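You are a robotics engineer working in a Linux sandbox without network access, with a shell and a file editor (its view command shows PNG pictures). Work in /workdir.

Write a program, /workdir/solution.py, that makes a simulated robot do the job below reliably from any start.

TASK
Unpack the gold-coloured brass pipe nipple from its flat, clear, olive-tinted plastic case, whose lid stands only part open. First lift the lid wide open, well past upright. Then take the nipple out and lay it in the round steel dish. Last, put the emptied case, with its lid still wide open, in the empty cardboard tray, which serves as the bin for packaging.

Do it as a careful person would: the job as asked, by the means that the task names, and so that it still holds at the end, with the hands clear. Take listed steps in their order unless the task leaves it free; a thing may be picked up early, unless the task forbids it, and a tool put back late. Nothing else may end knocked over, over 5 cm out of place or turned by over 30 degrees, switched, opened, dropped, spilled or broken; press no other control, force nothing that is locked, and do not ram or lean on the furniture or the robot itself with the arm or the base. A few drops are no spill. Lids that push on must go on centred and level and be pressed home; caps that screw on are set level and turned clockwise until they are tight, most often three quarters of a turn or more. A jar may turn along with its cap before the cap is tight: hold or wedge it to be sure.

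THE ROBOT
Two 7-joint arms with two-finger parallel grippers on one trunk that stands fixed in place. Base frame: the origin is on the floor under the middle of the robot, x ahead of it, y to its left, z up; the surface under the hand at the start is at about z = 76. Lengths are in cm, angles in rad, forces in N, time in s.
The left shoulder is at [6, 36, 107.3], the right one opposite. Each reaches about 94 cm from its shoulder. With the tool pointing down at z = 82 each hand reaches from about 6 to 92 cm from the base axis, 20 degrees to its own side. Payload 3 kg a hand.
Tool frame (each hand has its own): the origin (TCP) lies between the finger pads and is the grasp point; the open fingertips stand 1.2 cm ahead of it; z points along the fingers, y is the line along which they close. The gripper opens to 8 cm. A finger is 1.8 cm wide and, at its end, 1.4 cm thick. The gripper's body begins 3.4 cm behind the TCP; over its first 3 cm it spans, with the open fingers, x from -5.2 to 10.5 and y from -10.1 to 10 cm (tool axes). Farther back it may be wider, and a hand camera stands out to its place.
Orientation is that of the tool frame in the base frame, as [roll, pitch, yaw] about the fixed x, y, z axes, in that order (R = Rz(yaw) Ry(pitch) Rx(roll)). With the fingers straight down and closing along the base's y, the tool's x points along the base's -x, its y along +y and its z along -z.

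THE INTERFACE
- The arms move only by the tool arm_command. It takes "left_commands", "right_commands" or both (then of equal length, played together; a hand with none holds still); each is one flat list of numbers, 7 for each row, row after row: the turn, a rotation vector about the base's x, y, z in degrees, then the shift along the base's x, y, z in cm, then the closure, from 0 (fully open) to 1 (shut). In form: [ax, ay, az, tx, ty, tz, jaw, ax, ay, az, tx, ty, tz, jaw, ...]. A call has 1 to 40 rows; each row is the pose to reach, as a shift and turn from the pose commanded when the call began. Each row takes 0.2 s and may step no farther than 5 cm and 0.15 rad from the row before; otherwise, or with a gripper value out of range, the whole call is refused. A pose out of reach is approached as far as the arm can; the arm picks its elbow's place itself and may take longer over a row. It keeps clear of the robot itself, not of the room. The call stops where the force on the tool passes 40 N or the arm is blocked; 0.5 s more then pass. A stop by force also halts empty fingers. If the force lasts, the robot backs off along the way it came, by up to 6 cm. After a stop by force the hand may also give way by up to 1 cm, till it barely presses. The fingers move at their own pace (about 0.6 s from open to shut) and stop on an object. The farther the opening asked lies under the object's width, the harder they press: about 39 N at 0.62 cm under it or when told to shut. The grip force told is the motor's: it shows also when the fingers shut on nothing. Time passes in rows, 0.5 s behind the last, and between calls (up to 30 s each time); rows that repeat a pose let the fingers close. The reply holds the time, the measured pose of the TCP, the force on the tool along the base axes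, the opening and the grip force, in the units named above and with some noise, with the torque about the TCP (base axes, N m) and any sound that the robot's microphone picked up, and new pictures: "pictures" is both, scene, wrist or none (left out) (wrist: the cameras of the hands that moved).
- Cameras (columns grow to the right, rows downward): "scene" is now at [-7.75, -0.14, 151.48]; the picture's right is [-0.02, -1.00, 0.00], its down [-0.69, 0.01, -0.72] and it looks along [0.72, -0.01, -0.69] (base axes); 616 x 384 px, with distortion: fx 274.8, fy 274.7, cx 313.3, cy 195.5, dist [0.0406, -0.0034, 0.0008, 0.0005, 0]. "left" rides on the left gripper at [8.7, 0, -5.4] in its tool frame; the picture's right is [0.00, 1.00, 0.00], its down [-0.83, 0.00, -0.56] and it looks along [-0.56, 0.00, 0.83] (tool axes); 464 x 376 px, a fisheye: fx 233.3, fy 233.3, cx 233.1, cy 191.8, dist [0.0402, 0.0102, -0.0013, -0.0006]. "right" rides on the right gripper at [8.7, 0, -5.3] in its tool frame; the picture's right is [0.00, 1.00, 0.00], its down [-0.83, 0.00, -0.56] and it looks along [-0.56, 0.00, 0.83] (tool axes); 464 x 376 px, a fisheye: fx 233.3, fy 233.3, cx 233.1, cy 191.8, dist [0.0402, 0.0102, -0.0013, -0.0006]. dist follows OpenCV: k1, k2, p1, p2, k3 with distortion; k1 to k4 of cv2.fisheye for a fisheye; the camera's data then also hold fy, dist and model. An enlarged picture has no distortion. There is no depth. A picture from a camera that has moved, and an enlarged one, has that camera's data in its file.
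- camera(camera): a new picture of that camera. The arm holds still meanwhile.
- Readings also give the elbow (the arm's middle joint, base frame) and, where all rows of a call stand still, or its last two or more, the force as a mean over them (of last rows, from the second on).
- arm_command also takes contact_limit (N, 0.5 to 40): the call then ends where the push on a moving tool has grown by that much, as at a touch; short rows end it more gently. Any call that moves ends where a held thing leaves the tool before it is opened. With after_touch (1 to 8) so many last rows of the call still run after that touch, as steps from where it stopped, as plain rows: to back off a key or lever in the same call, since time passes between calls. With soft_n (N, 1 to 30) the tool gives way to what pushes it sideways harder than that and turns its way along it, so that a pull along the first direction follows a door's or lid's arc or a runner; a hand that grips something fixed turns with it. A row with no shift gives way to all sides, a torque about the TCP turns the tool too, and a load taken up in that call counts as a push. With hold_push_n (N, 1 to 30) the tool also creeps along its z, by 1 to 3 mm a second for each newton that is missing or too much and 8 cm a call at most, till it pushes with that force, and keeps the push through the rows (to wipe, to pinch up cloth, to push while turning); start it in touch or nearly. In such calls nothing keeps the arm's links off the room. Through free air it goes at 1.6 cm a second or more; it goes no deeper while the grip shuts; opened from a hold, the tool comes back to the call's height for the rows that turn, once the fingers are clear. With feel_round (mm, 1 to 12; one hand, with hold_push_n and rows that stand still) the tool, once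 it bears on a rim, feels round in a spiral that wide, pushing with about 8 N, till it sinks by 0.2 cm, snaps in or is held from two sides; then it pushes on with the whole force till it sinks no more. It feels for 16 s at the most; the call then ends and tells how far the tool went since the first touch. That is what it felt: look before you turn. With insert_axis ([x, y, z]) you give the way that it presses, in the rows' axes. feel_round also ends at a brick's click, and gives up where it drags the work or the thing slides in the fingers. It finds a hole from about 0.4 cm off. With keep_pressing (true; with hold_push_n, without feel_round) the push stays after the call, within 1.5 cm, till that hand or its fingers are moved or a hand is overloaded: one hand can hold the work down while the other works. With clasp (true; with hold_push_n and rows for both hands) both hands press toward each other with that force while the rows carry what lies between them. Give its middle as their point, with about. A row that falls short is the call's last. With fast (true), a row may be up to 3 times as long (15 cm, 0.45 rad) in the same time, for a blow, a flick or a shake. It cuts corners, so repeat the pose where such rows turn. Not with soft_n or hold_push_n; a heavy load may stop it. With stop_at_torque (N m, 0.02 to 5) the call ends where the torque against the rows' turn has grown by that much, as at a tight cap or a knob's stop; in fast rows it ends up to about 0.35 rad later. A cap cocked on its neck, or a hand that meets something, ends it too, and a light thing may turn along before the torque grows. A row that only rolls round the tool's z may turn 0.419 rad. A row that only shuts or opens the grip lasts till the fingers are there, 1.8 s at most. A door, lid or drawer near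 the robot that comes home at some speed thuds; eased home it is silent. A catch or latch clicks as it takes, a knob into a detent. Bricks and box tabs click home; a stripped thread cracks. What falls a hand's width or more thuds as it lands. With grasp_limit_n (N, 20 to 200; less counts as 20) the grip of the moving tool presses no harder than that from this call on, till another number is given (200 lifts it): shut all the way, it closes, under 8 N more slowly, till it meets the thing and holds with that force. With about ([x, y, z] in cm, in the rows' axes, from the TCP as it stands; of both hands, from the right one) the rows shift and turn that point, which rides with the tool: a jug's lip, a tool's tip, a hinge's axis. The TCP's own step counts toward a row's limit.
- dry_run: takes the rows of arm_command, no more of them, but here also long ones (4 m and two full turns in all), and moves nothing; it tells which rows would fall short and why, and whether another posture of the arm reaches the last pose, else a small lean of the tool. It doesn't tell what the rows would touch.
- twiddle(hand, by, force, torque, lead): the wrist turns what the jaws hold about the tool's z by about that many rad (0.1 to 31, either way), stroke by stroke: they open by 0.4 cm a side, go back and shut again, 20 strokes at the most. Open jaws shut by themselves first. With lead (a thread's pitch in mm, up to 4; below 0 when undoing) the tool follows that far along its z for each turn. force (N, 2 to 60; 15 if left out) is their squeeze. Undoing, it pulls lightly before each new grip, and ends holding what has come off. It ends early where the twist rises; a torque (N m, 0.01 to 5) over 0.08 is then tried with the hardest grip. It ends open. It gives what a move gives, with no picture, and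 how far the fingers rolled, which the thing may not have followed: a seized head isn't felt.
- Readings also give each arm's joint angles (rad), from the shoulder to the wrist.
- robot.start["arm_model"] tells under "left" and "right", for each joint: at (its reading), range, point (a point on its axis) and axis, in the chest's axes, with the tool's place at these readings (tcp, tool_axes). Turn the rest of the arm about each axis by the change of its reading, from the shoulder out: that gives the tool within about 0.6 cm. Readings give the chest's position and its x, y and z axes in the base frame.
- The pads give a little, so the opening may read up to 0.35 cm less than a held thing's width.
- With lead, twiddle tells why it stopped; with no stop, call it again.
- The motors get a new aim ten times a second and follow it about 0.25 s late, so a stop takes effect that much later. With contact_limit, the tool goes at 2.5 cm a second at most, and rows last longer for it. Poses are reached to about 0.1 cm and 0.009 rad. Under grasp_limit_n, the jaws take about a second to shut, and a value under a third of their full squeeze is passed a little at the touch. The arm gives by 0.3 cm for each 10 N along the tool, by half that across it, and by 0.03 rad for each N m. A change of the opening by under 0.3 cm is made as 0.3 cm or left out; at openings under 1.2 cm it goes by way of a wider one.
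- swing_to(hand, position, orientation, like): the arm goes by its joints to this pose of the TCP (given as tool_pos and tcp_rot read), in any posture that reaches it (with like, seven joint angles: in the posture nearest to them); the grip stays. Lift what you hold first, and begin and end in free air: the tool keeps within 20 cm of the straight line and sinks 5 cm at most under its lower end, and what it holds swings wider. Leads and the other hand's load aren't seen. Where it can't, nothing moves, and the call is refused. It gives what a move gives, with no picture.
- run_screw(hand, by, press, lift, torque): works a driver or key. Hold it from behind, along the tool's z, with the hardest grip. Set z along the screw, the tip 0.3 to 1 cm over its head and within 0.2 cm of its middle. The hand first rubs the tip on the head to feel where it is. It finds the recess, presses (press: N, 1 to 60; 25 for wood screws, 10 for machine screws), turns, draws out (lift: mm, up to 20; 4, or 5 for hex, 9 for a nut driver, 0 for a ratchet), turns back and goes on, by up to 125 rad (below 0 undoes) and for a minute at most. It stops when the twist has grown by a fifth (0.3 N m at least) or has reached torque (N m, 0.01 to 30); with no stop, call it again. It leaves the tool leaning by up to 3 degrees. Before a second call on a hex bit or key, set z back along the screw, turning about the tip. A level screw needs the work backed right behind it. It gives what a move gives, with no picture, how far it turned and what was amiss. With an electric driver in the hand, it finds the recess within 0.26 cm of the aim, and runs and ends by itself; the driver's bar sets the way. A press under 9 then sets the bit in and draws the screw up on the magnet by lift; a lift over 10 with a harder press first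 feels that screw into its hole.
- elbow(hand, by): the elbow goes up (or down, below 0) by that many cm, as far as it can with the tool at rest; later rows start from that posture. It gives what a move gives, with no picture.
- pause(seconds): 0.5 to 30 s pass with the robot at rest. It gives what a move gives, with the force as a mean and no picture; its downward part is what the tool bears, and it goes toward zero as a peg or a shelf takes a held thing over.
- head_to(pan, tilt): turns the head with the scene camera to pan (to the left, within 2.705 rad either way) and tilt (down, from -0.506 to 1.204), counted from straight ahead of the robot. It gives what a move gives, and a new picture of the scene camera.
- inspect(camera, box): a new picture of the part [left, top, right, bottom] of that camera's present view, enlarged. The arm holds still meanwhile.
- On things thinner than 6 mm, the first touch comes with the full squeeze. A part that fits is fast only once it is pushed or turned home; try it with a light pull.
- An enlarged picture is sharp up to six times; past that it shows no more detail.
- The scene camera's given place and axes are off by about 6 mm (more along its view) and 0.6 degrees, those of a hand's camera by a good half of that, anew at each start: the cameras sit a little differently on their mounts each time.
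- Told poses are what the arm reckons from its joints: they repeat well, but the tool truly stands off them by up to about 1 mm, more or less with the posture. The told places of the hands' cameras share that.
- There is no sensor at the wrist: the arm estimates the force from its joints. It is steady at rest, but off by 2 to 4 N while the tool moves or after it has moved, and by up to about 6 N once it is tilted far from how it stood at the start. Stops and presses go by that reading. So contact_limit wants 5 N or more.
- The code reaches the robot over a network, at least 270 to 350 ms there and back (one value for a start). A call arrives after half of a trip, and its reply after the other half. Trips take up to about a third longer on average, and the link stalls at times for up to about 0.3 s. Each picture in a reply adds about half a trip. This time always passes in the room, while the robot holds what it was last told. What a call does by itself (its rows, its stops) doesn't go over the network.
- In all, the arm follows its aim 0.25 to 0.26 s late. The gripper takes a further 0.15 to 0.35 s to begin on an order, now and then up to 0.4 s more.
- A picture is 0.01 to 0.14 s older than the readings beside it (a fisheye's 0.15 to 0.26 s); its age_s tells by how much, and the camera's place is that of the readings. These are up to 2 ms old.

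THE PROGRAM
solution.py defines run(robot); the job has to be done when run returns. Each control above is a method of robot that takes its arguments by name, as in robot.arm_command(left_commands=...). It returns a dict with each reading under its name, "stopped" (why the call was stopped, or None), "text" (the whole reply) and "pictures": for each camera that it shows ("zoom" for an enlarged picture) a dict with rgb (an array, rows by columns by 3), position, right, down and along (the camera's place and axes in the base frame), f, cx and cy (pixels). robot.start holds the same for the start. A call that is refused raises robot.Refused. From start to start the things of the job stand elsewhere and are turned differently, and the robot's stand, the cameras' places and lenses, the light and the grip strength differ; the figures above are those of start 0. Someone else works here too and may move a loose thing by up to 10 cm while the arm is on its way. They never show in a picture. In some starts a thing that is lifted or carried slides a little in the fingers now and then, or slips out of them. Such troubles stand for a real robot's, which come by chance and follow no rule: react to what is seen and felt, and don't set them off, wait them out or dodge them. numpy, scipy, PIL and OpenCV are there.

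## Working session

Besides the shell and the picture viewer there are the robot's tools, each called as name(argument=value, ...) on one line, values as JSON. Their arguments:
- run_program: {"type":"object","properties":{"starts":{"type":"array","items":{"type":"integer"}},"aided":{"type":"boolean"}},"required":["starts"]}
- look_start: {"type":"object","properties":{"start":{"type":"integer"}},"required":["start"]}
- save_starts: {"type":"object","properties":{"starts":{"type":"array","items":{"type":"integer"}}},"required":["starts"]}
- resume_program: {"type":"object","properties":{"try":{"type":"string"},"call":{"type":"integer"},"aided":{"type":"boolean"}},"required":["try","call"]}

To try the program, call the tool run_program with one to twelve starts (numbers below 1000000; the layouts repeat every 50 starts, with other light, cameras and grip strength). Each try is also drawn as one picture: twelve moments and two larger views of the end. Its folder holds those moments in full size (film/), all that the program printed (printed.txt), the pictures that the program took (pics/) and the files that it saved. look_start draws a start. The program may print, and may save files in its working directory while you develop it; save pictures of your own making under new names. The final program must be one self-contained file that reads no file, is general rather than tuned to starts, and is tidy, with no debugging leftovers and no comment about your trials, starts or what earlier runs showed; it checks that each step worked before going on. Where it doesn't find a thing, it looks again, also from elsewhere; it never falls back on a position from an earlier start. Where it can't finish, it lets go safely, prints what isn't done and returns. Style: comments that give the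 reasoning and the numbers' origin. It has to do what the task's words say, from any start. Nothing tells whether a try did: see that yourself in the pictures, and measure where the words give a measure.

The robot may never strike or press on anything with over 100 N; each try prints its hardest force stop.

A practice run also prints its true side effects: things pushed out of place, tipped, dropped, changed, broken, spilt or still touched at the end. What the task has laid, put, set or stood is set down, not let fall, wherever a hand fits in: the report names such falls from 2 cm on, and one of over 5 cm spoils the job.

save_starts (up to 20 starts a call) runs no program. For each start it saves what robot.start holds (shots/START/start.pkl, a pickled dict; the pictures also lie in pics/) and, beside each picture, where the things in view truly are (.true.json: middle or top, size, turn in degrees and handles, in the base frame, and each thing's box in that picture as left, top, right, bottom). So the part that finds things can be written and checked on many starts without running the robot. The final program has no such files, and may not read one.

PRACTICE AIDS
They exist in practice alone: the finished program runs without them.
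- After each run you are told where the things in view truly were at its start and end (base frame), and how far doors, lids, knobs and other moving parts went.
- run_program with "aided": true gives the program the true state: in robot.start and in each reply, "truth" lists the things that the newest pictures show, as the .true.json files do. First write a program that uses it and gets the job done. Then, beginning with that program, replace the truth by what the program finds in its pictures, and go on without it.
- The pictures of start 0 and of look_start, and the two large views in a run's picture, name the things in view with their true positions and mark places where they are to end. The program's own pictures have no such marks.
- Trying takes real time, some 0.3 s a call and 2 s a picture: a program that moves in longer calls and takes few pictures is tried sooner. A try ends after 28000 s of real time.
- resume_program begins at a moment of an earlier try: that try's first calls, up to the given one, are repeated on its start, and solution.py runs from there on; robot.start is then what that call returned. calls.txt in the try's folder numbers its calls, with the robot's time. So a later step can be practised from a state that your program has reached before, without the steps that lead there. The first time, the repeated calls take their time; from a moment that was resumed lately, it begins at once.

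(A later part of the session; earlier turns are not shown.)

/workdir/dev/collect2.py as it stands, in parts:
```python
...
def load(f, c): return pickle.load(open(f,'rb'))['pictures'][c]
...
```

```bash
cd /workdir && sed -n 420,900p dev/sol.py
```

```text
        return middle + wrap(yaw - middle, period)

    def tool_points(self, points):
        return self.position + points @ self.axes.T

    def move(self, *stops, width=None, step=4.0, limit=None):
        """Go through the stops, each (point, yaw). True if a touch of limit N ended the move."""
        self.width = self.width if width is None else width
        poses, last = [], np.r_[self.position, self.yaw]
        for point, yaw in stops:
            goal = np.r_[point, yaw]
            count = max(np.linalg.norm((goal - last)[:3]) / step, abs(goal - last)[3] / ROW_TURN)
            poses.extend(np.linspace(last, goal, int(count) + 2)[1:])
            last = goal
        guard = {'contact_limit': limit} if limit else {}
        for first in range(0, len(poses), MAX_ROWS):
            rows = []
            for pose in poses[first:first + MAX_ROWS]:
                turn = Rotation.from_matrix(turn_z(pose[3]) @ FINGERS_DOWN @ self.axes.T)
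                rows += [*turn.as_rotvec(degrees=True), *(pose[:3] - self.position),
                         self.closure()]
            stopped = self.command(rows, **guard)
            if stopped and limit:
                return True
            if stopped:
                raise Setback(f'the {self.name} hand was stopped: {stopped}')
        if np.linalg.norm(self.position - last[:3]) > 1.5:
            raise Setback(f'the {self.name} hand could not reach its goal')
        return False

    def closure(self):
        return np.clip(1 - self.width / FULL_OPENING, 0, 1)

    def command(self, rows, **options):
        options[self.name + '_commands'] = [float(number) for number in rows]
        reply = self.robot.arm_command(**options)
        self.read(reply)
        # Fingers that have lost their load run on to the opening asked, 1 cm or more away.
        if self.load and abs(self.opening - self.held_at) > 0.7:
            raise Setback(f'the {self.unload().name} slipped from the fingers')
        return reply['stopped']

    def travel(self, point, yaw, width=None):
        """Go to a point, crossing the bench at the higher of both heights."""
        z = max(point[2], self.position[2])
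        self.move((np.r_[self.position[:2], z], self.yaw), (np.r_[point[:2], z], yaw), (point, yaw),
                  width=width, step=3.0 if self.load else 4.0)

    def park(self):
        self.travel((50, 40 * self.side, BENCH + PARK), self.yaw if self.load else 0,
                    None if self.load else FULL_OPENING)

    def rise_to(self, height):
        self.move((np.r_[self.position[:2], max(BENCH + height, self.position[2])], self.yaw), step=2.0)

    def feel_down(self, height):
        """Sink slowly to a height, or till something is touched. Returns the height reached."""
        self.move((np.r_[self.position[:2], BENCH + height], self.yaw), step=0.25, limit=TOUCH)
        return self.position[2] - BENCH

    def grip(self, width):
        self.width = width
        self.command([0, 0, 0, 0, 0, 0, self.closure()])

    def lift(self, thing, width, narrowest, widest):
        """Drive the fingers toward a width and, if the thing stops them as expected, lift it."""
        self.grip(width)
        if not narrowest < self.opening < widest:
            raise Setback(f'the fingers missed the {thing.name}')
        self.load, self.held_at, self.taken_from = thing, self.opening, (self.position, self.yaw)
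        self.rise_to(thing.carry)

    def set_down(self, highest):
        """Lower the load till it rests, and let go.

        A touch above the highest may be a rim that has been moved under it. If the same touch
        comes again after a new look, it is the load that has slid and hangs lower.
        """
        if self.feel_down(TIP) > highest and np.linalg.norm(self.position - self.touched_at) > 1.5:
            self.touched_at = self.position
            raise Setback(f'the {self.load.name} met something on its way down')
        self.unload()
        # The fingers draw back by 1 each, whether they pressed inward or outward.
        self.grip(self.opening + 2 * np.sign(self.opening - self.width))

    def unload(self):
        """Note that the load has left the hand: it is to be looked for under it."""
        thing, self.load = self.load, None
        thing.pose[:2] += (self.position - thing.above(0))[:2]
        return thing

    def look(self):
        """A picture from the hand at rest, with the camera's place corrected."""
        pic = dict(self.robot.camera(camera=self.name)['pictures'][self.name])
        if not self.load:
            self.calibrate(pic)
        if self.camera_errors:
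            pic['position'] = pic['position'] + self.axes @ np.median(self.camera_errors, axis=0)
        held = self.tool_points(box((-4.5, 4.5), (-1.6, 1.6), (-1.2, 1.8)))    # round a nipple
        pic['in_the_way'] = [held] if self.load else []
        return pic

    def calibrate(self, pic):
        """Measure how far the camera is off its told place, from where it sees the finger pads.

        That can be 1 cm, more than the fingers' play in the case. The black pads' distance
        apart gives the error along the view, so they have to be open.
        """
        if self.opening < 3:
            return
        darkness = -np.log(cv2.GaussianBlur(pic['rgb'].max(-1).astype(np.float32), (0, 0), 1) + 20)
        slack = 30    # pixels, 1.5 cm at the pads
        middles, spots = [], []
        for side in (-1, 1):
            across = side * (self.opening / 2 + np.array([0.05, 0.85]))
            pad = self.tool_points(box((-0.8, 0.8), across, (-0.2, 1.15)))    # its visible part
            outline = project(pic, pad)
            low, high = outline.min(0).astype(int) - 5, outline.max(0).astype(int) + 7
            drawn = np.zeros((high - low)[::-1], np.uint8)
            fill_hull(drawn, outline - low, 1)
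            region = darkness[low[1] - slack:high[1] + slack, low[0] - slack:high[0] + slack]
            scores = cv2.matchTemplate(region, drawn.astype(np.float32), cv2.TM_CCOEFF_NORMED)
            _, score, _, corner = cv2.minMaxLoc(scores)
            if score < 0.75:    # something dark lies behind the pad
                return
            middles.append(pad.mean(0))
            spots.append(project(pic, pad.mean(0)) + corner - slack)
        fit = optimize.least_squares(
            lambda error: (project(pic, middles - self.axes @ error) - spots).ravel(), np.zeros(3))
        if abs(fit.fun).max() < 1.5:
            self.camera_errors.append(fit.x)

    def bulk(self):
        """The fingers, and the gripper with the wrist, as they stand in the head's view."""
        return [self.tool_points(box((-1.5, 1.5), (-5.5, 5.5), (-3.4, TIP))),
                self.tool_points(box((-6, 11), (-10.5, 10.5), (-35, -3.4)))]


class Head:
    """The scene camera, tilted down at the bench."""

    def __init__(self, robot, hands):
        self.robot, self.hands = robot, hands
        self.whole = robot.head_to(pan=0.0, tilt=0.9)['pictures']['scene']
        self.error = np.zeros(3)

    def look(self, middle):
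        """An enlarged picture of the bench within 40 of a point: a tray fits in wherever it is."""
        corners = place((*middle[:2], 0), box((-28, 28), (-42, 42), (0, 9)))
        pixels = np.clip(project(self.whole, corners), 0, self.whole['rgb'].shape[1::-1])
        part = [int(edge) for edge in (*pixels.min(0), *pixels.max(0))]
        pic = dict(self.robot.inspect(camera='scene', box=part)['pictures']['zoom'])
        pic['position'] = pic['position'] + self.error
        pic['in_the_way'] = [points for hand in self.hands for points in hand.bulk()]
        return pic

    def survey(self):
        """Three overlapping looks that cover the bench within the arms' reach."""
        return [(self.look((54, y)), (54, y), 27) for y in (42, 0, -42)]

    def calibrate(self, thing):
        """Make the head agree with a hand camera's fresh measurement of a thing."""
        score, pose = thing.match(self.look(thing.pose), thing.pose[:2], 5)
        if score >= thing.likely:
            self.error[:2] += (thing.pose - pose)[:2]


# ---------------------------------------------------------------------------- the job

class Job:
    def __init__(self, robot):
        self.left, self.right = self.hands = Hand(robot, 'left'), Hand(robot, 'right')
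        self.head = Head(robot, self.hands)
        self.case, self.nipple, self.dish, self.tray = Case(), Nipple(), Dish(), Tray()
        self.hand = self.left    # the one at work; the other is parked
        self.to_do = [('open the lid', self.lid_is_open, self.open_lid),
                      ('lay the nipple in the dish', self.nipple_is_in_dish, self.move_nipple),
                      ('put the open case in the tray', self.case_is_in_tray, self.move_case)]

    def do(self):
        self.search(self.case, self.dish, self.tray)
        while self.to_do:
            self.achieve(*self.to_do[0])
            self.to_do.pop(0)

    def achieve(self, aim, is_done, attempt):
        for attempts_left in range(ATTEMPTS, -1, -1):
            try:
                self.hand.rise_to(CLEAR)    # before the fingers move, lest they drag something
                if not self.hand.load and is_done():
                    return
                if attempts_left:
                    attempt()
            except Setback as setback:
                print(f'While trying to {aim}: {setback}.')
        raise Unfinished(f'{ATTEMPTS} attempts failed')

    def withdraw(self):
        """Put back whatever is still held, and take the hands away."""
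        if self.hand.load:
            point, yaw = self.hand.taken_from
            self.hand.travel(np.r_[point[:2], BENCH + CLEAR], yaw)
            self.hand.set_down(highest=CLEAR)
        self.hand.rise_to(CLEAR)
        self.hand.park()

    # Finding things.

    def use_hand_for(self, target):
        """Work with the hand on whose side the way from the case to the target mostly lies."""
        self.use(self.left if self.case.pose[1] + target.pose[1] > 0 else self.right)

    def use(self, hand):
        if hand is not self.hand:
            self.hand.park()
            self.hand = hand

    def search(self, *things):
        """Look all over the bench: with the head, then with each free hand from three places."""
        for hand in self.hands:
            hand.park()
        looks = self.head.survey()
        missing = [thing for thing in things if not thing.discover(looks)]
        for hand in self.hands:
            if missing and not hand.load:
                looks = []
                for x, y in ((40, 45), (55, 35), (45, 5)):
                    hand.travel((x, y * hand.side, BENCH + PARK), 0)
                    looks.append((hand.look(), hand.position[:2], 27))
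                hand.park()
                missing = [thing for thing in missing if not thing.discover(looks)]
        if missing:
            raise Unfinished('could not find the ' + ' or the '.join(t.name for t in missing))

    def line_up(self, thing, stand, width=None):
        """Go to stand(), a (point, yaw) by the thing, till a look from there confirms its place.

        Returns the picture. With the case in the fingers, the head has to do the looking.
        """
        hand = self.hand

        def look():
            return self.head.look(thing.pose) if hand.load is self.case else hand.look()

        for _ in range(ATTEMPTS):
            point, yaw = stand()
            hand.travel(point, yaw, width)
            pic = look()
            if not thing.track(pic):
                # Higher up more is in view, and from another side the lamps are mirrored elsewhere.
                hand.travel(thing.above(OVERVIEW), yaw if hand.load else hand.easy_yaw(yaw + 90))
                pic = look()
                if not thing.track(pic, spread=25):
                    self.search(thing)
                    continue
            new_point, new_yaw = stand()
            if np.linalg.norm(new_point - point) < 2.5 and abs(wrap(new_yaw - yaw, 90)) < 10:
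                return pic
        raise Setback(f'the {thing.name} was not seen twice in the same place')

    def overview(self, thing):
        """Look at a thing from high above, with the fingers open."""
        def stand():    # the tray fits into the picture only lengthways
            yaw = self.hand.easy_yaw(thing.pose[2]) if thing is self.tray else self.hand.yaw
            return thing.above(OVERVIEW), yaw

        return self.line_up(thing, stand, FULL_OPENING)

    # The lid.

    def lid_is_open(self):
        # The fingers push with the camera on their side of the lid: only one wrist may turn so.
        yaw = wrap(self.case.pose[2], 360)
        if abs(yaw) > 45:
            self.use(self.left if yaw < 0 else self.right)
        else:
            self.use_hand_for(self.dish)
        self.overview(self.case)
        return self.case.wide_open

    def open_lid(self):
        hand, case = self.hand, self.case

        def stand():    # high enough for the camera to see the whole of an upright lid
            return np.r_[case.lid_path()[0, :2], BENCH + 15], hand.easy_yaw(case.pose[2], 360)

        self.line_up(case, stand, width=0)
        point, yaw = stand()
        hand.travel(point, yaw)
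        # The lid gives way to far less than this limit, so a touch means something else.
        if hand.move(*((point, yaw) for point in case.lid_path()), step=0.5, limit=1.5 * TOUCH):
            raise Setback('the fingers met something other than the lid')

    # The nipple.

    def nipple_is_in_dish(self):
        nipple, dish = self.nipple, self.dish
        self.use_hand_for(dish)
        if nipple.pose is None:
            nipple.pose = np.r_[self.case.above(0)[:2], 0]
        pic = self.overview(nipple)
        if np.linalg.norm(dish.own(nipple.above(0))) > 20:
            return False
        if not dish.track(pic):
            self.overview(dish)
        return np.linalg.norm(dish.own(nipple.above(0))) < dish.FLOOR[0]

    def move_nipple(self):
        hand, dish = self.hand, self.dish
        if not hand.load:
            self.take_nipple()

        def stand():
            return dish.above(self.nipple.carry), hand.yaw

        self.line_up(dish, stand)
        hand.travel(*stand())
        hand.set_down(highest=4.5)    # on the dish's floor the TCP is at 2.9, on its rim at 5.5

    def take_nipple(self):
        hand, nipple, case = self.hand, self.nipple, self.case

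        def stand():
            return nipple.above(8), hand.easy_yaw(nipple.pose[2])

        case.track(self.line_up(nipple, stand, width=4.2))
        point, yaw = stand()
        hand.travel(point, yaw)

        # The nipple lies too near a wall for a finger to fit between, but it stands 1.1 taller
        # than the walls. So the tips come astride it just above them and edge it to the middle,
        # going 0.4 too far for their own play. There, open by 3.4, they have 0.75 to each wall.
        over_walls = case.HINGE + 0.25 + TIP
        across = turn_z(yaw)[:, 1]
        shift = case.room_shift(point, across)
        if hand.feel_down(over_walls) > over_walls + 1.2:
            raise Setback('the fingers did not get astride the nipple')
        middle = hand.position + shift * across
        hand.move((middle + 0.4 * np.sign(shift) * across, yaw), (middle, yaw), width=3.4, step=0.4)

        hand.rise_to(hand.feel_down(TIP - 0.3) + 0.25)    # the tips just clear what it lies on
        hand.lift(nipple, 0, 1.5, 3.0)

    # The case.

    def case_is_in_tray(self):
        case, tray = self.case, self.tray
        self.use_hand_for(tray)
        self.overview(case)
        if not case.wide_open or (abs(tray.own(case.above(0))[:2]) > tray.HALF + 10).any():
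            return False
        self.overview(tray)
        depth, half = case.DEPTH, case.LENGTH / 2
        corners = place(case.pose, box((-depth, depth), (-half, half), [0]))
        return (abs(tray.own(corners)[:, :2]) < tray.HALF).all()

    def move_case(self):
        case, tray = self.case, self.tray
        if not self.hand.load:
            if not case.wide_open:
                self.achieve('open the lid again', self.lid_is_open, self.open_lid)
                return
            # The held case will fill the hand's picture, so the head takes over the tray now.
            self.overview(tray)
            self.head.calibrate(tray)
            self.take_case()
        hand = self.hand
        point, yaw = hand.taken_from
        hinge = (place(case.pose, (0, 0, 0)) - point) @ turn_z(yaw)

        def stand():    # the hinge along the middle of the tray
            yaw = hand.easy_yaw(tray.pose[2] + 90)
            return tray.above(case.carry) - turn_z(yaw) @ (*hinge[:2], 0), yaw

        self.line_up(tray, stand)
        hand.travel(*stand())
        hand.set_down(highest=3.5)    # on the tray's floor the TCP is at 2.3, on its rim at 7

    def take_case(self):
        """Spread the fingers against the long walls from inside.

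        The case is wider than the gripper opens, and a pinch on one thin wall lets it sag.
        """
        hand, case = self.hand, self.case

        def stand():
            return case.above(14), hand.easy_yaw(case.pose[2] + 90)

        self.line_up(case, stand, width=1.5)
        hand.travel(case.above(6), stand()[1])
        floor = hand.feel_down(TIP - 0.3)
        if floor > case.HINGE + TIP - 0.3:
            raise Setback('the fingers did not get inside the case')
        hand.rise_to(floor + 0.35)    # so that the gripper's body will stay just over the tray's rim
        hand.lift(case, 6.2, 4.4, 5.5)    # 7.7 between the walls, less two fingers of 1.4


def run(robot):
    job = Job(robot)
    for phase in (job.do, job.withdraw):
        try:
            phase()
        except (Setback, Unfinished, robot.Refused) as trouble:
            print(f'Stopped: {trouble}.')
    if job.to_do:
        print('Not done: ' + '; '.join(aim for aim, _, _ in job.to_do) + '.')
    else:
        print('Done: the nipple lies in the dish and the open case in the tray.')
```

```bash
cd /workdir && cat dev/debug_tail.py dev/hook_drop.py; ls runs | tail -30; ls dev
```

```text
# ======================= development wrapper (never part of the final file) =======================
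import pickle, time
_run = run
_K = {}; _LOG = []; _TR = []; _CLK = [0]
def _truth(name):
    try:
        if name == 'case':
            l = _K['clear pliers case lid']; return np.r_[l['pivot'][:2], _K['clear pliers case']['yaw'] - 180, l['now']]
        if name == 'nipple': t = _K['pipe nipple']; return np.r_[t['centre'][:2], t['yaw']]
        if name == 'dish': return np.r_[_K['dish_top']['top'][:2], 0]
        if name == 'tray': t = _K['sold tray_top']; return np.r_[t['top'][:2], t['yaw']]
    except KeyError: return None
_match = {Drawn: Drawn.match, Dish: Dish.match}
def _m(self, pic, middle, spread):
    t0 = time.time(); s, p = _match[Dish if self.name == 'dish' else Drawn](self, pic, middle, spread); t = _truth(self.name); d = None
    if t is not None:
        d = p - t; d[2] = wrap(d[2], {'case': 360, 'dish': 1e-9}.get(self.name, 180))
    _TR.append(f"{_CLK[0]:.1f} SEE {self.name} {pic.get('model', 'zoom')} eye {np.round(pic['position'], 0)} spread {spread} score {s:.2f} pose {np.round(p, 1)} err {None if d is None else np.round(d, 2)} {time.time() - t0:.1f}s")
    _LOG.append(dict(name=self.name, pic=pic, middle=np.array(middle), spread=spread, score=s, pose=p.copy(), truth=t, clock=_CLK[0], all=dict(_K)))
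    return s, p
Drawn.match = Dish.match = _m
class _Spy:
    def __init__(s, r): s.r = r; s.start = r.start; s.Refused = r.Refused; s.note(r.start)
    def note(s, rep):
        _CLK[0] = rep.get('clock', _CLK[0])
        for t in rep.get('truth', []): _K[t['name'] + ('_top' if 'top' in t else '')] = t
    def __getattr__(s, n):
        def call(**kw):
            if n == 'arm_command' and '_HOOK' in globals(): _HOOK(s, kw)
            rep = getattr(s.r, n)(**kw); s.note(rep)
            if n == 'arm_command':
                h = 'left' if 'left_commands' in kw else 'right'
                _TR.append(f"{_CLK[0]:.1f} {h} rows {len(kw[h + '_commands']) // 7} lim {kw.get('contact_limit')} -> {rep[h + '_tool_pos']} yaw {wrap(np.degrees(rep[h + '_tcp_rot'][2]) - 180, 360):.0f} op {rep[h + '_opening']} F {rep[h + '_wrist_force']} {(rep['stopped'] or '')[:90]} {rep.get('sound', '')}")
            return rep
        return call
def run(robot):
    np.set_printoptions(suppress=True)
    try: _run(_Spy(robot))
    finally:
        open('trace.txt', 'w').write('\n'.join(_TR) + '\n'); pickle.dump(_LOG, open('see.pkl', 'wb'))

# test: let go of the load part of the way
_PLAN = PLAN_HERE
_JOB = []; _DONE = set()
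_init = Job.__init__
def _i(self, r): _JOB.append(self); _init(self, r)
Job.__init__ = _i
def _HOOK(spy, kw):
    if not _JOB or not hasattr(_JOB[0], 'hand'): return
    hand = _JOB[0].hand
    if not hand.load or hand.load.name in _DONE: return
    key = hand.name + '_commands'; rows = np.array(kw[key]).reshape(-1, 7)
    if np.hypot(*rows[-1, 3:5]) < 10: return
    import os, re
    start = int(re.findall(r'start(\d+)', os.getcwd())[-1]) if 'start' in os.getcwd() else int(abs(spy.start['right_tool_pos'][0]) * 100)
    f = _PLAN[start % len(_PLAN)].get(hand.load.name)
    _DONE.add(hand.load.name)
    if f is None: return
    print('TEST drop', hand.load.name, f, os.getcwd()[-20:])
    end = rows[-1] * f; n = max(int(len(rows) * f), 1)
    part = np.array([np.r_[end[:6] * (i + 1) / n, rows[-1, 6]] for i in range(n)])
    spy.r.arm_command(**{key: part.ravel().tolist()})
    spy.r.arm_command(**{key: [0, 0, 0, 0, 0, 0, 0.55]})
    kw[key] = [0, 0, 0, 0, 0, 0, float(rows[-1, 6])]
011_start22
011_start23
011_start24
011_start25
012_start17
012_start2
012_start24
012_start26
012_start27
012_start28
012_start29
012_start50
013_start51
013_start53
013_start54
013_start55
013_start56
013_start57
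013_start58
013_start59
014_start60
014_start61
014_start62
014_start63
015_start1014
015_start2066
015_start30517
015_start418
015_start555520
015_start77069
alt.py
base.py
cal.py
cam.py
collect1.py
collect2.py
data.py
debug_tail.py
hook_drop.py
mont.py
out.png
see.py
sees.py
sol.py
sol_v1.py
t_all.py
t_cal.py
t_cal2.py
t_case.py
t_dish.py
t_dish2.py
t_look.py
v_any.py
v_case.py
v_dish.py
v_false.py
v_nip.py
v_pad.py
v_tray.py
```

```bash
cd /workdir && ls runs/014_start61 runs/014_start61/film; cat runs/014_start61/printed.txt; tail -30 runs/014_start61/trace.txt | cut -c1-220; tail -32 runs/014_start61/calls.txt | cut -c1-160; cat dev/t_look.py
```

```text
runs/014_start61:
calls.txt
film
film.png
pics
printed.txt
see.pkl
solution.py
trace.txt

runs/014_start61/film:
00_0s.png
01_12s.png
02_36s.png
03_59s.png
04_80s.png
05_98s.png
06_123s.png
07_147s.png
08_176s.png
09_208s.png
10_250s.png
11_289s.png
TEST drop nipple 0.25 dir/runs/014_start61
While trying to lay the nipple in the dish: the nipple slipped from the fingers.
TEST drop case 0.35 dir/runs/014_start61
While trying to put the open case in the tray: the case slipped from the fingers.
While trying to put the open case in the tray: the fingers did not get inside the case.
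While trying to put the open case in the tray: the fingers did not get inside the case.
While trying to put the open case in the tray: the fingers did not get inside the case.
While trying to put the open case in the tray: the fingers did not get inside the case.
Stopped: 5 attempts failed.
Not done: put the open case in the tray.
228.6 SEE case fisheye eye [ 56. -14.  95.] spread 15 score 0.64 pose [ 65.3  -4.4 281.3 145.6] err [  6.89   0.18 -71.69 -24.41] 0.5s
234.0 right rows 17 lim None -> [55.86, -5.71, 98.0] yaw 1 op 1.56 F [0.5, -0.1, 0.3]  
234.0 SEE case fisheye eye [ 47.  -6. 103.] spread 25 score 0.71 pose [ 60.1  -5.9   5.  162.1] err [ 1.7  -1.27 11.99 -7.88] 0.8s
240.1 right rows 20 lim None -> [56.18, -6.08, 82.34] yaw 95 op 1.56 F [-1.9, 0.8, 9.2]  
241.7 right rows 22 lim 7.0 -> [56.16, -5.98, 82.38] yaw 95 op 1.56 F [-1.6, 1.8, 5.0] stopped in row 4 (right hand): the force on the tool changed by as much as was asked; the  
242.9 right rows 2 lim None -> [56.0, -6.19, 84.78] yaw 95 op 1.56 F [-1.0, -0.7, -1.4]  
244.9 right rows 6 lim None -> [56.04, -6.25, 98.07] yaw 95 op 8.0 F [-0.5, -0.7, -1.2]  
244.9 SEE case fisheye eye [ 57. -15. 103.] spread 15 score 0.60 pose [ 64.9  -2.7 203.1 199.6] err [   6.54    1.78 -149.9    29.6 ] 0.5s
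249.8 right rows 15 lim None -> [56.06, -6.22, 97.97] yaw 5 op 8.0 F [-0.3, -0.3, -1.5]  
249.8 SEE case fisheye eye [ 47.  -7. 103.] spread 25 score 0.72 pose [ 60.1  -5.3   0.6 175. ] err [ 1.67 -0.78  7.63  5.04] 0.7s
253.4 right rows 8 lim None -> [54.59, -28.12, 97.99] yaw -0 op 8.0 F [-0.3, 0.5, -0.7]  
253.4 SEE tray fisheye eye [ 46. -28. 103.] spread 15 score 0.90 pose [ 55. -28. 180.] err [0.12 0.28 0.  ] 0.1s
255.4 right rows 3 lim None -> [55.02, -27.92, 98.0] yaw -0 op 8.0 F [-0.4, -0.4, -0.3]  
255.4 SEE tray fisheye eye [ 46. -28. 103.] spread 15 score 0.90 pose [ 55.  -28.1 179.5] err [ 0.06  0.2  -0.48] 0.1s
255.4 SEE tray zoom eye [ -9.   0. 150.] spread 5 score 0.94 pose [ 54.6 -28.2  -1.1] err [-0.27  0.15 -1.1 ] 0.1s
260.8 right rows 17 lim None -> [56.01, -5.32, 90.08] yaw 91 op 1.48 F [-0.4, -0.5, -0.1]  
260.8 SEE case fisheye eye [ 56. -14.  95.] spread 15 score 0.59 pose [ 68.4  -3.7 284.4 143.6] err [ 10.04   0.79 -68.6  -26.42] 0.5s
265.8 right rows 16 lim None -> [55.97, -5.35, 97.92] yaw 1 op 1.48 F [0.7, 0.4, 0.3]  
265.8 SEE case fisheye eye [ 47.  -6. 103.] spread 25 score 0.71 pose [ 60.1  -5.4  -0.  171.1] err [ 1.65 -0.93  6.97  1.12] 0.7s
271.4 right rows 18 lim None -> [55.98, -5.38, 82.19] yaw 90 op 1.5 F [-0.1, -1.2, 5.0]  
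272.9 right rows 22 lim 7.0 -> [55.97, -5.34, 82.19] yaw 90 op 1.48 F [-0.4, 0.1, 3.1] stopped in row 4 (right hand): the force on the tool changed by as much as was asked; the  
274.1 right rows 2 lim None -> [55.92, -5.39, 84.88] yaw 90 op 1.48 F [-0.8, -0.7, -0.6]  
276.1 right rows 6 lim None -> [55.98, -5.44, 98.05] yaw 90 op 7.96 F [-1.1, 0.5, -0.5]  
276.1 SEE case fisheye eye [ 56. -14. 103.] spread 15 score 0.60 pose [ 66.2  -3.9 194.8 197.9] err [   7.82    0.49 -157.18   27.85] 0.6s
281.1 right rows 15 lim None -> [55.99, -5.49, 97.93] yaw 0 op 7.96 F [-0.3, -0.7, -0.2]  
281.1 SEE case fisheye eye [ 47.  -6. 103.] spread 25 score 0.72 pose [ 60.   -5.4   0.2 168.6] err [ 1.64 -0.96  8.15 -1.37] 0.7s
284.8 right rows 8 lim None -> [54.93, -28.14, 98.04] yaw -0 op 7.96 F [-1.2, -0.3, 0.3]  
284.8 SEE tray fisheye eye [ 46. -28. 103.] spread 15 score 0.89 pose [ 55.  -28.1   0.1] err [0.08 0.27 0.12] 0.1s
286.4 right rows 1 lim None -> [54.93, -28.09, 98.03] yaw -0 op 7.96 F [-1.0, -0.3, 0.4]  
288.7 right rows 7 lim None -> [49.97, -39.97, 104.98] yaw -0 op 7.96 F [-0.3, -0.5, 0.1]  
113 224.1 s inspect
114 228.6 s arm_command
115 229.0 s camera
116 234.0 s arm_command
117 234.3 s camera
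118 240.1 s arm_command
119 241.7 s arm_command
120 242.9 s arm_command
121 244.9 s arm_command
122 245.2 s camera
123 249.8 s arm_command
124 250.1 s camera
125 253.4 s arm_command
126 253.7 s camera
127 255.4 s arm_command
128 255.8 s camera
129 256.3 s inspect
130 260.8 s arm_command
131 261.1 s camera
132 265.8 s arm_command
133 266.1 s camera
134 271.4 s arm_command
135 272.9 s arm_command
136 274.1 s arm_command
137 276.1 s arm_command
138 276.5 s camera
139 281.1 s arm_command
140 281.5 s camera
141 284.8 s arm_command
142 285.1 s camera
143 286.4 s arm_command
144 288.7 s arm_command
"""true / false scores of a thing over all logged looks: python dev/t_look.py name 'glob' [module:Class]"""
import sys, pickle, glob, numpy as np, cv2, importlib
sys.path.insert(0,'dev')
import sol
from sol import *
from multiprocessing import Pool
name=sys.argv[1]
K=dict(case=Case,nipple=Nipple,dish=Dish,tray=Tray)[name]
if len(sys.argv)>3:
    m,c=sys.argv[3].split(':'); K=getattr(importlib.import_module(m),c)
LK=[]
for f in sorted(glob.glob(f'runs/{sys.argv[2]}/see.pkl')):
    n=0
    for i,e in enumerate(pickle.load(open(f,'rb'))):
        if e['name']==name and e['truth'] is not None and n<10:
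            n+=1; LK.append((f'{f[5:-8]}:{name}:{n-1}',e))
def hide(t):
    if name=='case': return [place(t,box((-9,9),(-10,10),(0,2)))]+[np.vstack([p for p,_ in Case().parts(t)])]
    if name=='nipple': return [place(t,box((-4.5,4.5),(-2,2),(0,4)))]
    if name=='dish': return [place(t,np.vstack([ring(9,0,16),ring(9,5,16)]))]
    return [place(t,box((-13,13),(-17,17),(0,6)))]
def one(i):
    run,e=LK[i]; d=K(); pic=e['pic']; mid=np.array(e['middle'][:2]); sp=e['spread']; t=e['truth']; tr=None
    if abs(t[:2]-mid).max()<sp:
        s,p=d.match(pic,mid,sp); err=p-t; err[2]=wrap(err[2],{'case':360,'dish':1e-9}.get(name,180)); tr=(s,*err)
    pic2=dict(pic); pic2['in_the_way']=pic['in_the_way']+hide(t)
    s,p=d.match(pic2,mid,max(sp,25))
    return tr,(s,*p)
def kind(e):
    if e['pic'].get('model')!='fisheye': return 'head'
    return f"z{round((e['pic']['position'][2]-81.4)/2)*2}"+(' shut' if name=='case' and e['truth'][3]<100 else '')
if __name__=='__main__':
    with Pool(2) as P: R=P.map(one,range(len(LK)),1)
    np.set_printoptions(suppress=True,linewidth=200)
    for k in sorted({kind(e) for _,e in LK}):
        I=[i for i in range(len(LK)) if kind(LK[i][1])==k]; J=[i for i in I if R[i][0]]
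        T=np.array([R[i][0] for i in J]); F=np.array([R[i][1] for i in I])
        print(f'{k:9s} true n{len(T)} min {np.sort(T[:,0])[:3].round(2)} ({LK[J[T[:,0].argmin()]][0]}) med {np.median(T[:,0]):.2f} err mean {T[:,1:].mean(0).round(2)} sd {T[:,1:].std(0).round(2)}\n          false max {np.sort(F[:,0])[-3:].round(2)} at {F[F[:,0].argmax(),1:].round(0)} ({LK[I[F[:,0].argmax()]][0]})')
    for i,r in enumerate(R):
        if r[0] and kind(LK[i][1])!='head' and np.hypot(*r[0][1:3])>1.5: print('  off',LK[i][0],np.round(r[0],2))
```

```bash
cd /workdir && python - <<'E'
import pickle, numpy as np
np.set_printoptions(suppress=True, precision=1)
for s in (61,62,63):
    L=pickle.load(open(f'runs/014_start{s}/see.pkl','rb'))
    print(s)
    for k,v in L[-1]['all'].items():
        if 'case' in k or 'tray' in k: print('  ',k,{a:b for a,b in v.items() if a not in('box',)})
    for i,l in enumerate(L):
        if l['name']=='case': print('   ',i,round(l['clock']),l['pic'].get('model'),np.array(l['pic']['position']),round(l['score'],2),l['pose'],l['truth'])
E
```

```text
61
   clear pliers case lid {'name': 'clear pliers case lid', 'centre': [62.5, -5.0, 80.3], 'handles': [[66.6, -5.1, 81.4]], 'moves': 'turns', 'axis': [0.12, 0.93, -0.35], 'pivot': [58.4, -4.4, 80.4], 'now': 170.0, 'shut_open': [0.0, 170.0]}
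   clear pliers case {'name': 'clear pliers case', 'centre': [54.2, -4.5, 79.8], 'size': [8.0, 18.2, 1.4], 'yaw': 172.0, 'tilt': 20, 'foot_top_z': [76.0, 83.6]}
   sold tray_top {'name': 'sold tray', 'top': [54.9, -28.4, 76.5], 'size': [18.0, 27.8], 'yaw': 0.0}
   sold tray {'name': 'sold tray', 'centre': [54.8, -28.4, 78.8], 'size': [25.0, 33.0, 5.5], 'yaw': 0.0, 'tilt': 1, 'foot_top_z': [76.0, 81.7]}
    0 6 None [ -8.5   0.  150.3] 0.53 [34.7 66.9 15.9 85.3] [  58.9    5.  -360.    71. ]
    1 6 None [ -8.5   0.  150.3] 0.9 [59.7  4.8  0.7 68.5] [  58.9    5.  -360.    71. ]
    2 6 None [ -8.5   0.  150.3] 0.57 [ 65.3 -48.5  91.3 105. ] [  58.9    5.  -360.    71. ]
    9 15 fisheye [ 46.9   5.  102.8] 0.87 [59.1  5.   0.3 68.9] [  58.9    5.  -360.    71. ]
    10 18 fisheye [44.1  5.3 95.8] 0.92 [59.1  4.9  0.1 72.1] [  58.9    5.  -360.    71. ]
    11 36 fisheye [ 46.3   5.2 102.8] 0.91 [ 58.7   5.   -0.1 178.2] [  58.9    5.  -360.   169.1]
    15 45 fisheye [57.  13.7 88.8] 0.88 [ 59.1   5.  360.9 180. ] [  58.9    5.  -360.   169.1]
    19 72 fisheye [52.4 18.  88.8] 0.44 [ 61.    5.7  86.4 170. ] [  58.9    5.  -360.   170. ]
    23 113 fisheye [ 46.1   5.  103.3] 0.9 [ 59.    5.1   0.8 183. ] [ 59.   5.   0. 170.]
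    26 123 fisheye [55.  -3.8 95.3] 0.89 [ 59.    4.9  -0.  175.2] [ 59.   5.   0. 170.]
    27 147 fisheye [ 53.7 -15.5 103.3] 0.69 [ 59.8  -4.4   6.6 172.7] [ 58.4  -4.7  -7.  170. ]
    28 152 fisheye [ 44.7  -6.7 103.4] 0.74 [ 60.6  -5.8   6.6 164.9] [ 58.4  -4.7  -7.  170. ]
    29 155 fisheye [ 47.7  -6.4 103.3] 0.71 [ 60.1  -5.6   2.3 175.3] [ 58.4  -4.7  -7.  170. ]
    33 166 fisheye [ 56.6 -14.6  95.4] 0.64 [ 51.   -2.1 328.2 190.4] [ 58.4  -4.7  -7.  170. ]
    34 171 fisheye [ 47.2  -6.3 103.4] 0.71 [ 60.1  -5.6   0.6 174.9] [ 58.4  -4.7  -7.  170. ]
    35 181 fisheye [ 56.3 -14.4 103.3] 0.62 [ 66.1  -3.7 197.2 209.7] [ 58.4  -4.6  -7.  170. ]
    36 186 fisheye [ 47.2  -5.7 103.3] 0.72 [ 60.   -5.5   0.  171.7] [ 58.4  -4.6  -7.  170. ]
    40 197 fisheye [ 56.1 -14.3  95.3] 0.64 [ 65.3  -4.4 281.1 144.6] [ 58.4  -4.6  -7.  170. ]
    41 202 fisheye [ 47.   -5.6 103.4] 0.72 [ 60.   -5.5  -0.  171.4] [ 58.4  -4.6  -7.  170. ]
    42 213 fisheye [ 56.1 -14.4 103.4] 0.6 [ 66.1  -3.7 197.1 184.5] [ 58.4  -4.6  -7.  170. ]
    43 218 fisheye [ 47.   -5.6 103.3] 0.72 [ 59.9  -5.6   0.8 171.5] [ 58.4  -4.6  -7.  170. ]
    47 229 fisheye [ 56.  -14.5  95.3] 0.64 [ 65.3  -4.4 281.3 145.6] [ 58.4  -4.6  -7.  170. ]
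    48 234 fisheye [ 47.   -5.9 103.3] 0.71 [ 60.1  -5.9   5.  162.1] [ 58.4  -4.6  -7.  170. ]
    49 245 fisheye [ 57.  -15.  103.5] 0.6 [ 64.9  -2.7 203.1 199.6] [ 58.4  -4.5  -7.  170. ]
    50 250 fisheye [ 47.2  -7.1 103.3] 0.72 [ 60.1  -5.3   0.6 175. ] [ 58.4  -4.5  -7.  170. ]
    54 261 fisheye [ 56.3 -14.2  95.4] 0.59 [ 68.4  -3.7 284.4 143.6] [ 58.4  -4.5  -7.  170. ]
    55 266 fisheye [ 47.1  -5.5 103.3] 0.71 [ 60.1  -5.4  -0.  171.1] [ 58.4  -4.5  -7.  170. ]
    56 276 fisheye [ 56.2 -14.3 103.4] 0.6 [ 66.2  -3.9 194.8 197.9] [ 58.4  -4.4  -8.  170. ]
    57 281 fisheye [ 47.1  -5.5 103.3] 0.72 [ 60.   -5.4   0.2 168.6] [ 58.4  -4.4  -8.  170. ]
62
   clear pliers case lid {'name': 'clear pliers case lid', 'centre': [55.8, -24.0, 80.6], 'handles': [[59.8, -24.7, 81.7]], 'moves': 'turns', 'axis': [0.06, 0.94, 0.33], 'pivot': [51.6, -23.8, 80.7], 'now': 170.0, 'shut_open': [0.0, 170.0]}
   clear pliers case {'name': 'clear pliers case', 'centre': [47.5, -23.7, 79.9], 'size': [8.0, 18.2, 1.4], 'yaw': 177.0, 'tilt': 19, 'foot_top_z': [76.2, 83.7]}
   sold tray_top {'name': 'sold tray', 'top': [50.0, -33.0, 76.5], 'size': [18.0, 27.8], 'yaw': 0.0}
   sold tray {'name': 'sold tray', 'centre': [50.0, -33.0, 78.8], 'size': [25.0, 33.0, 5.5], 'yaw': 0.0, 'tilt': 0, 'foot_top_z': [76.0, 81.7]}
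    0 6 None [ -8.5   0.  150.3] 0.59 [ 67.7  59.8 179.  153.2] [  53.9    0.  -360.    71. ]
    1 6 None [ -8.5  -0.  150.3] 0.89 [55.8 -0.2  0.1 69.4] [  53.9    0.  -360.    71. ]
    2 6 None [ -8.5  -0.  150.3] 0.52 [ 73.2 -51.3 249.3 186.1] [  53.9    0.  -360.    71. ]
    9 16 fisheye [ 43.3   0.1 102.8] 0.87 [54.1 -0.1  0.1 68.8] [  53.9    0.  -360.    71. ]
    10 18 fisheye [39.4  0.2 95.8] 0.9 [54.1 -0.1  0.4 71.6] [  53.9    0.  -360.    71. ]
    11 36 fisheye [ 41.6   0.1 102.8] 0.9 [ 53.7   0.    0.2 178.4] [  53.9    0.  -360.   168.4]
    14 46 fisheye [52.   8.4 88.9] 0.88 [ 54.2   0.  360.9 191.3] [  53.9    0.  -360.   168.4]
    18 74 fisheye [50.5 29.1 88.9] 0.12 [ 63.3  14.   92.3 173.7] [  53.9    0.  -360.   168.6]
    22 115 fisheye [ 41.2  -0.3 102.8] 0.91 [ 53.9  -0.2   1.  177.4] [  53.9    0.  -360.   168.6]
    25 125 fisheye [50.2 -9.  94.7] 0.9 [ 54.1   0.    0.4 181.9] [  53.9    0.  -360.   168.6]
    26 150 fisheye [ 48.  -25.6 102.7] 0.67 [ 52.9 -22.9 -12.1 141.3] [ 51.6 -23.8  -3.  170. ]
    27 155 fisheye [ 38.8 -17.  102.7] 0.72 [ 52.6 -23.9  -6.7 179.9] [ 51.6 -23.8  -3.  170. ]
    28 158 fisheye [ 39.7 -23.6 102.7] 0.65 [ 53.4 -23.  -14.2 155.6] [ 51.6 -23.8  -3.  170. ]
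    29 162 fisheye [ 48.9 -32.2 102.7] 0.61 [ 51.5 -30.5  84.3 166.4] [ 51.6 -23.8  -3.  170. ]
    30 169 None [ -9.9  -0.3 150.3] 0.67 [ 36.3  61.3 170.5 145.1] [ 51.6 -23.8  -3.  170. ]
    31 169 None [ -9.9  -0.3 150.3] 0.64 [ 55.1 -24.5 339.5 185.1] [ 51.6 -23.8  -3.  170. ]
    32 169 None [ -9.9  -0.3 150.3] 0.63 [ 55.2 -24.4 338.7 178.9] [ 51.6 -23.8  -3.  170. ]
    33 185 fisheye [ 31.5  45.2 109.8] 0.67 [ 61.4  61.1 180.1 119. ] [ 51.6 -23.8  -3.  170. ]
    34 185 fisheye [ 46.5  35.3 109.9] 0.58 [60.7 60.4  0.7 78.6] [ 51.6 -23.8  -3.  170. ]
    35 185 fisheye [ 36.5   5.3 110. ] 0.47 [ 56.4 -21.2 304.9 115.8] [ 51.6 -23.8  -3.  170. ]
    36 199 fisheye [ 31.1 -45.3 109.6] 0.65 [ 53.6 -22.5 -14.  160.5] [ 51.6 -23.8  -3.  170. ]
    37 199 fisheye [ 46.2 -35.2 109.7] 0.69 [ 52.5 -23.4  -8.6 150.1] [ 51.6 -23.8  -3.  170. ]
    38 199 fisheye [ 36.1  -5.3 109.7] 0.68 [ 52.5 -24.7  -5.7 180. ] [ 51.6 -23.8  -3.  170. ]
63
   clear pliers case lid {'name': 'clear pliers case lid', 'centre': [60.5, -22.4, 81.0], 'handles': [[64.5, -22.8, 82.1]], 'moves': 'turns', 'axis': [0.0, 0.93, 0.37], 'pivot': [56.3, -22.4, 81.0], 'now': 170.0, 'shut_open': [0.0, 170.0]}
   clear pliers case {'name': 'clear pliers case', 'centre': [52.2, -22.4, 80.2], 'size': [8.0, 18.2, 1.4], 'yaw': 180.0, 'tilt': 21, 'foot_top_z': [76.1, 84.2]}
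   sold tray_top {'name': 'sold tray', 'top': [55.0, -33.0, 76.5], 'size': [18.0, 27.8], 'yaw': 0.0}
   sold tray {'name': 'sold tray', 'centre': [55.0, -33.0, 78.8], 'size': [25.0, 33.0, 5.5], 'yaw': 0.0, 'tilt': 0, 'foot_top_z': [76.0, 81.7]}
   new stock tray {'name': 'new stock tray', 'centre': [79.5, 64.0, 78.7], 'size': [25.0, 26.0, 5.5], 'yaw': -90.0, 'tilt': 0, 'foot_top_z': [76.0, 81.5]}
    0 7 None [ -8.5  -0.  150.3] 0.61 [ 68.5  60.9 181.4 122.6] [  58.9    0.  -360.    71. ]
    1 7 None [ -8.5  -0.  150.3] 0.9 [60.1 -0.4  1.1 69.1] [  58.9    0.  -360.    71. ]
    2 7 None [ -8.5  -0.  150.3] 0.55 [ 70.6 -54.5  93.2 120. ] [  58.9    0.  -360.    71. ]
    9 16 fisheye [ 47.1  -0.6 102.9] 0.87 [59.4 -0.1  0.  67.6] [  58.9    0.  -360.    71. ]
    10 19 fisheye [44.  -0.1 95.8] 0.91 [59.2 -0.1  0.7 71. ] [  58.9    0.  -360.    71. ]
    11 38 fisheye [ 46.3  -0.3 102.8] 0.91 [ 58.9  -0.1   0.1 178.6] [  58.9    0.  -360.   168.6]
    14 47 fisheye [56.8  8.8 88.8] 0.89 [ 59.1  -0.  360.8 180.8] [  58.9    0.  -360.   168.6]
    22 95 fisheye [ 51.8  35.7 102.9] 0.88 [ 58.7   0.1 360.6 173.6] [  58.9    0.  -360.   168.8]
    26 139 fisheye [ 45.7   0.  103.2] 0.91 [ 58.9  -0.1  -0.  201.1] [  58.9    0.  -360.   168.8]
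    29 149 fisheye [54.9 -8.9 95.2] 0.9 [ 59.1  -0.2  -0.  176. ] [  58.9    0.  -360.   168.8]
    30 174 fisheye [ 52.3 -30.5 103.2] 0.65 [ 57.4 -21.4 352.4 148.8] [ 56.3 -22.4   0.  170. ]
    31 179 fisheye [ 43.4 -21.6 103.1] 0.68 [ 57.8 -21.9  -4.4 182.2] [ 56.3 -22.4   0.  170. ]
    32 184 None [ -8.9   0.  150.3] 0.68 [38.1 60.3  1.7 67.5] [ 56.3 -22.4   0.  170. ]
    33 184 None [ -8.9   0.  150.3] 0.65 [ 59.1 -23.   -6.4 187.5] [ 56.3 -22.4   0.  170. ]
    34 184 None [ -8.9   0.  150.3] 0.65 [ 59.  -23.   -6.2 183.8] [ 56.3 -22.4   0.  170. ]
    35 199 fisheye [ 31.1  44.9 109.9] 0.51 [ 40.3  54.5 176.7 147.8] [ 56.3 -22.4   0.  170. ]
    36 199 fisheye [ 46.2  34.9 110. ] 0.45 [ 69.4  57.9 179.3 134. ] [ 56.3 -22.4   0.  170. ]
    37 199 fisheye [ 36.1   4.9 109.9] 0.5 [ 58.6 -24.  333.8 187.9] [ 56.3 -22.4   0.  170. ]
    38 212 fisheye [ 31.2 -45.1 110.1] 0.73 [ 59.  -20.7 346.7 154.9] [ 56.3 -22.4   0.  170. ]
    39 212 fisheye [ 46.2 -35.1 110.2] 0.7 [ 57.8 -21.7 350.1 133. ] [ 56.3 -22.4   0.  170. ]
    40 212 fisheye [ 36.1  -5.1 110.2] 0.67 [ 57.8 -22.8  -8.1 185.2] [ 56.3 -22.4   0.  170. ]
```

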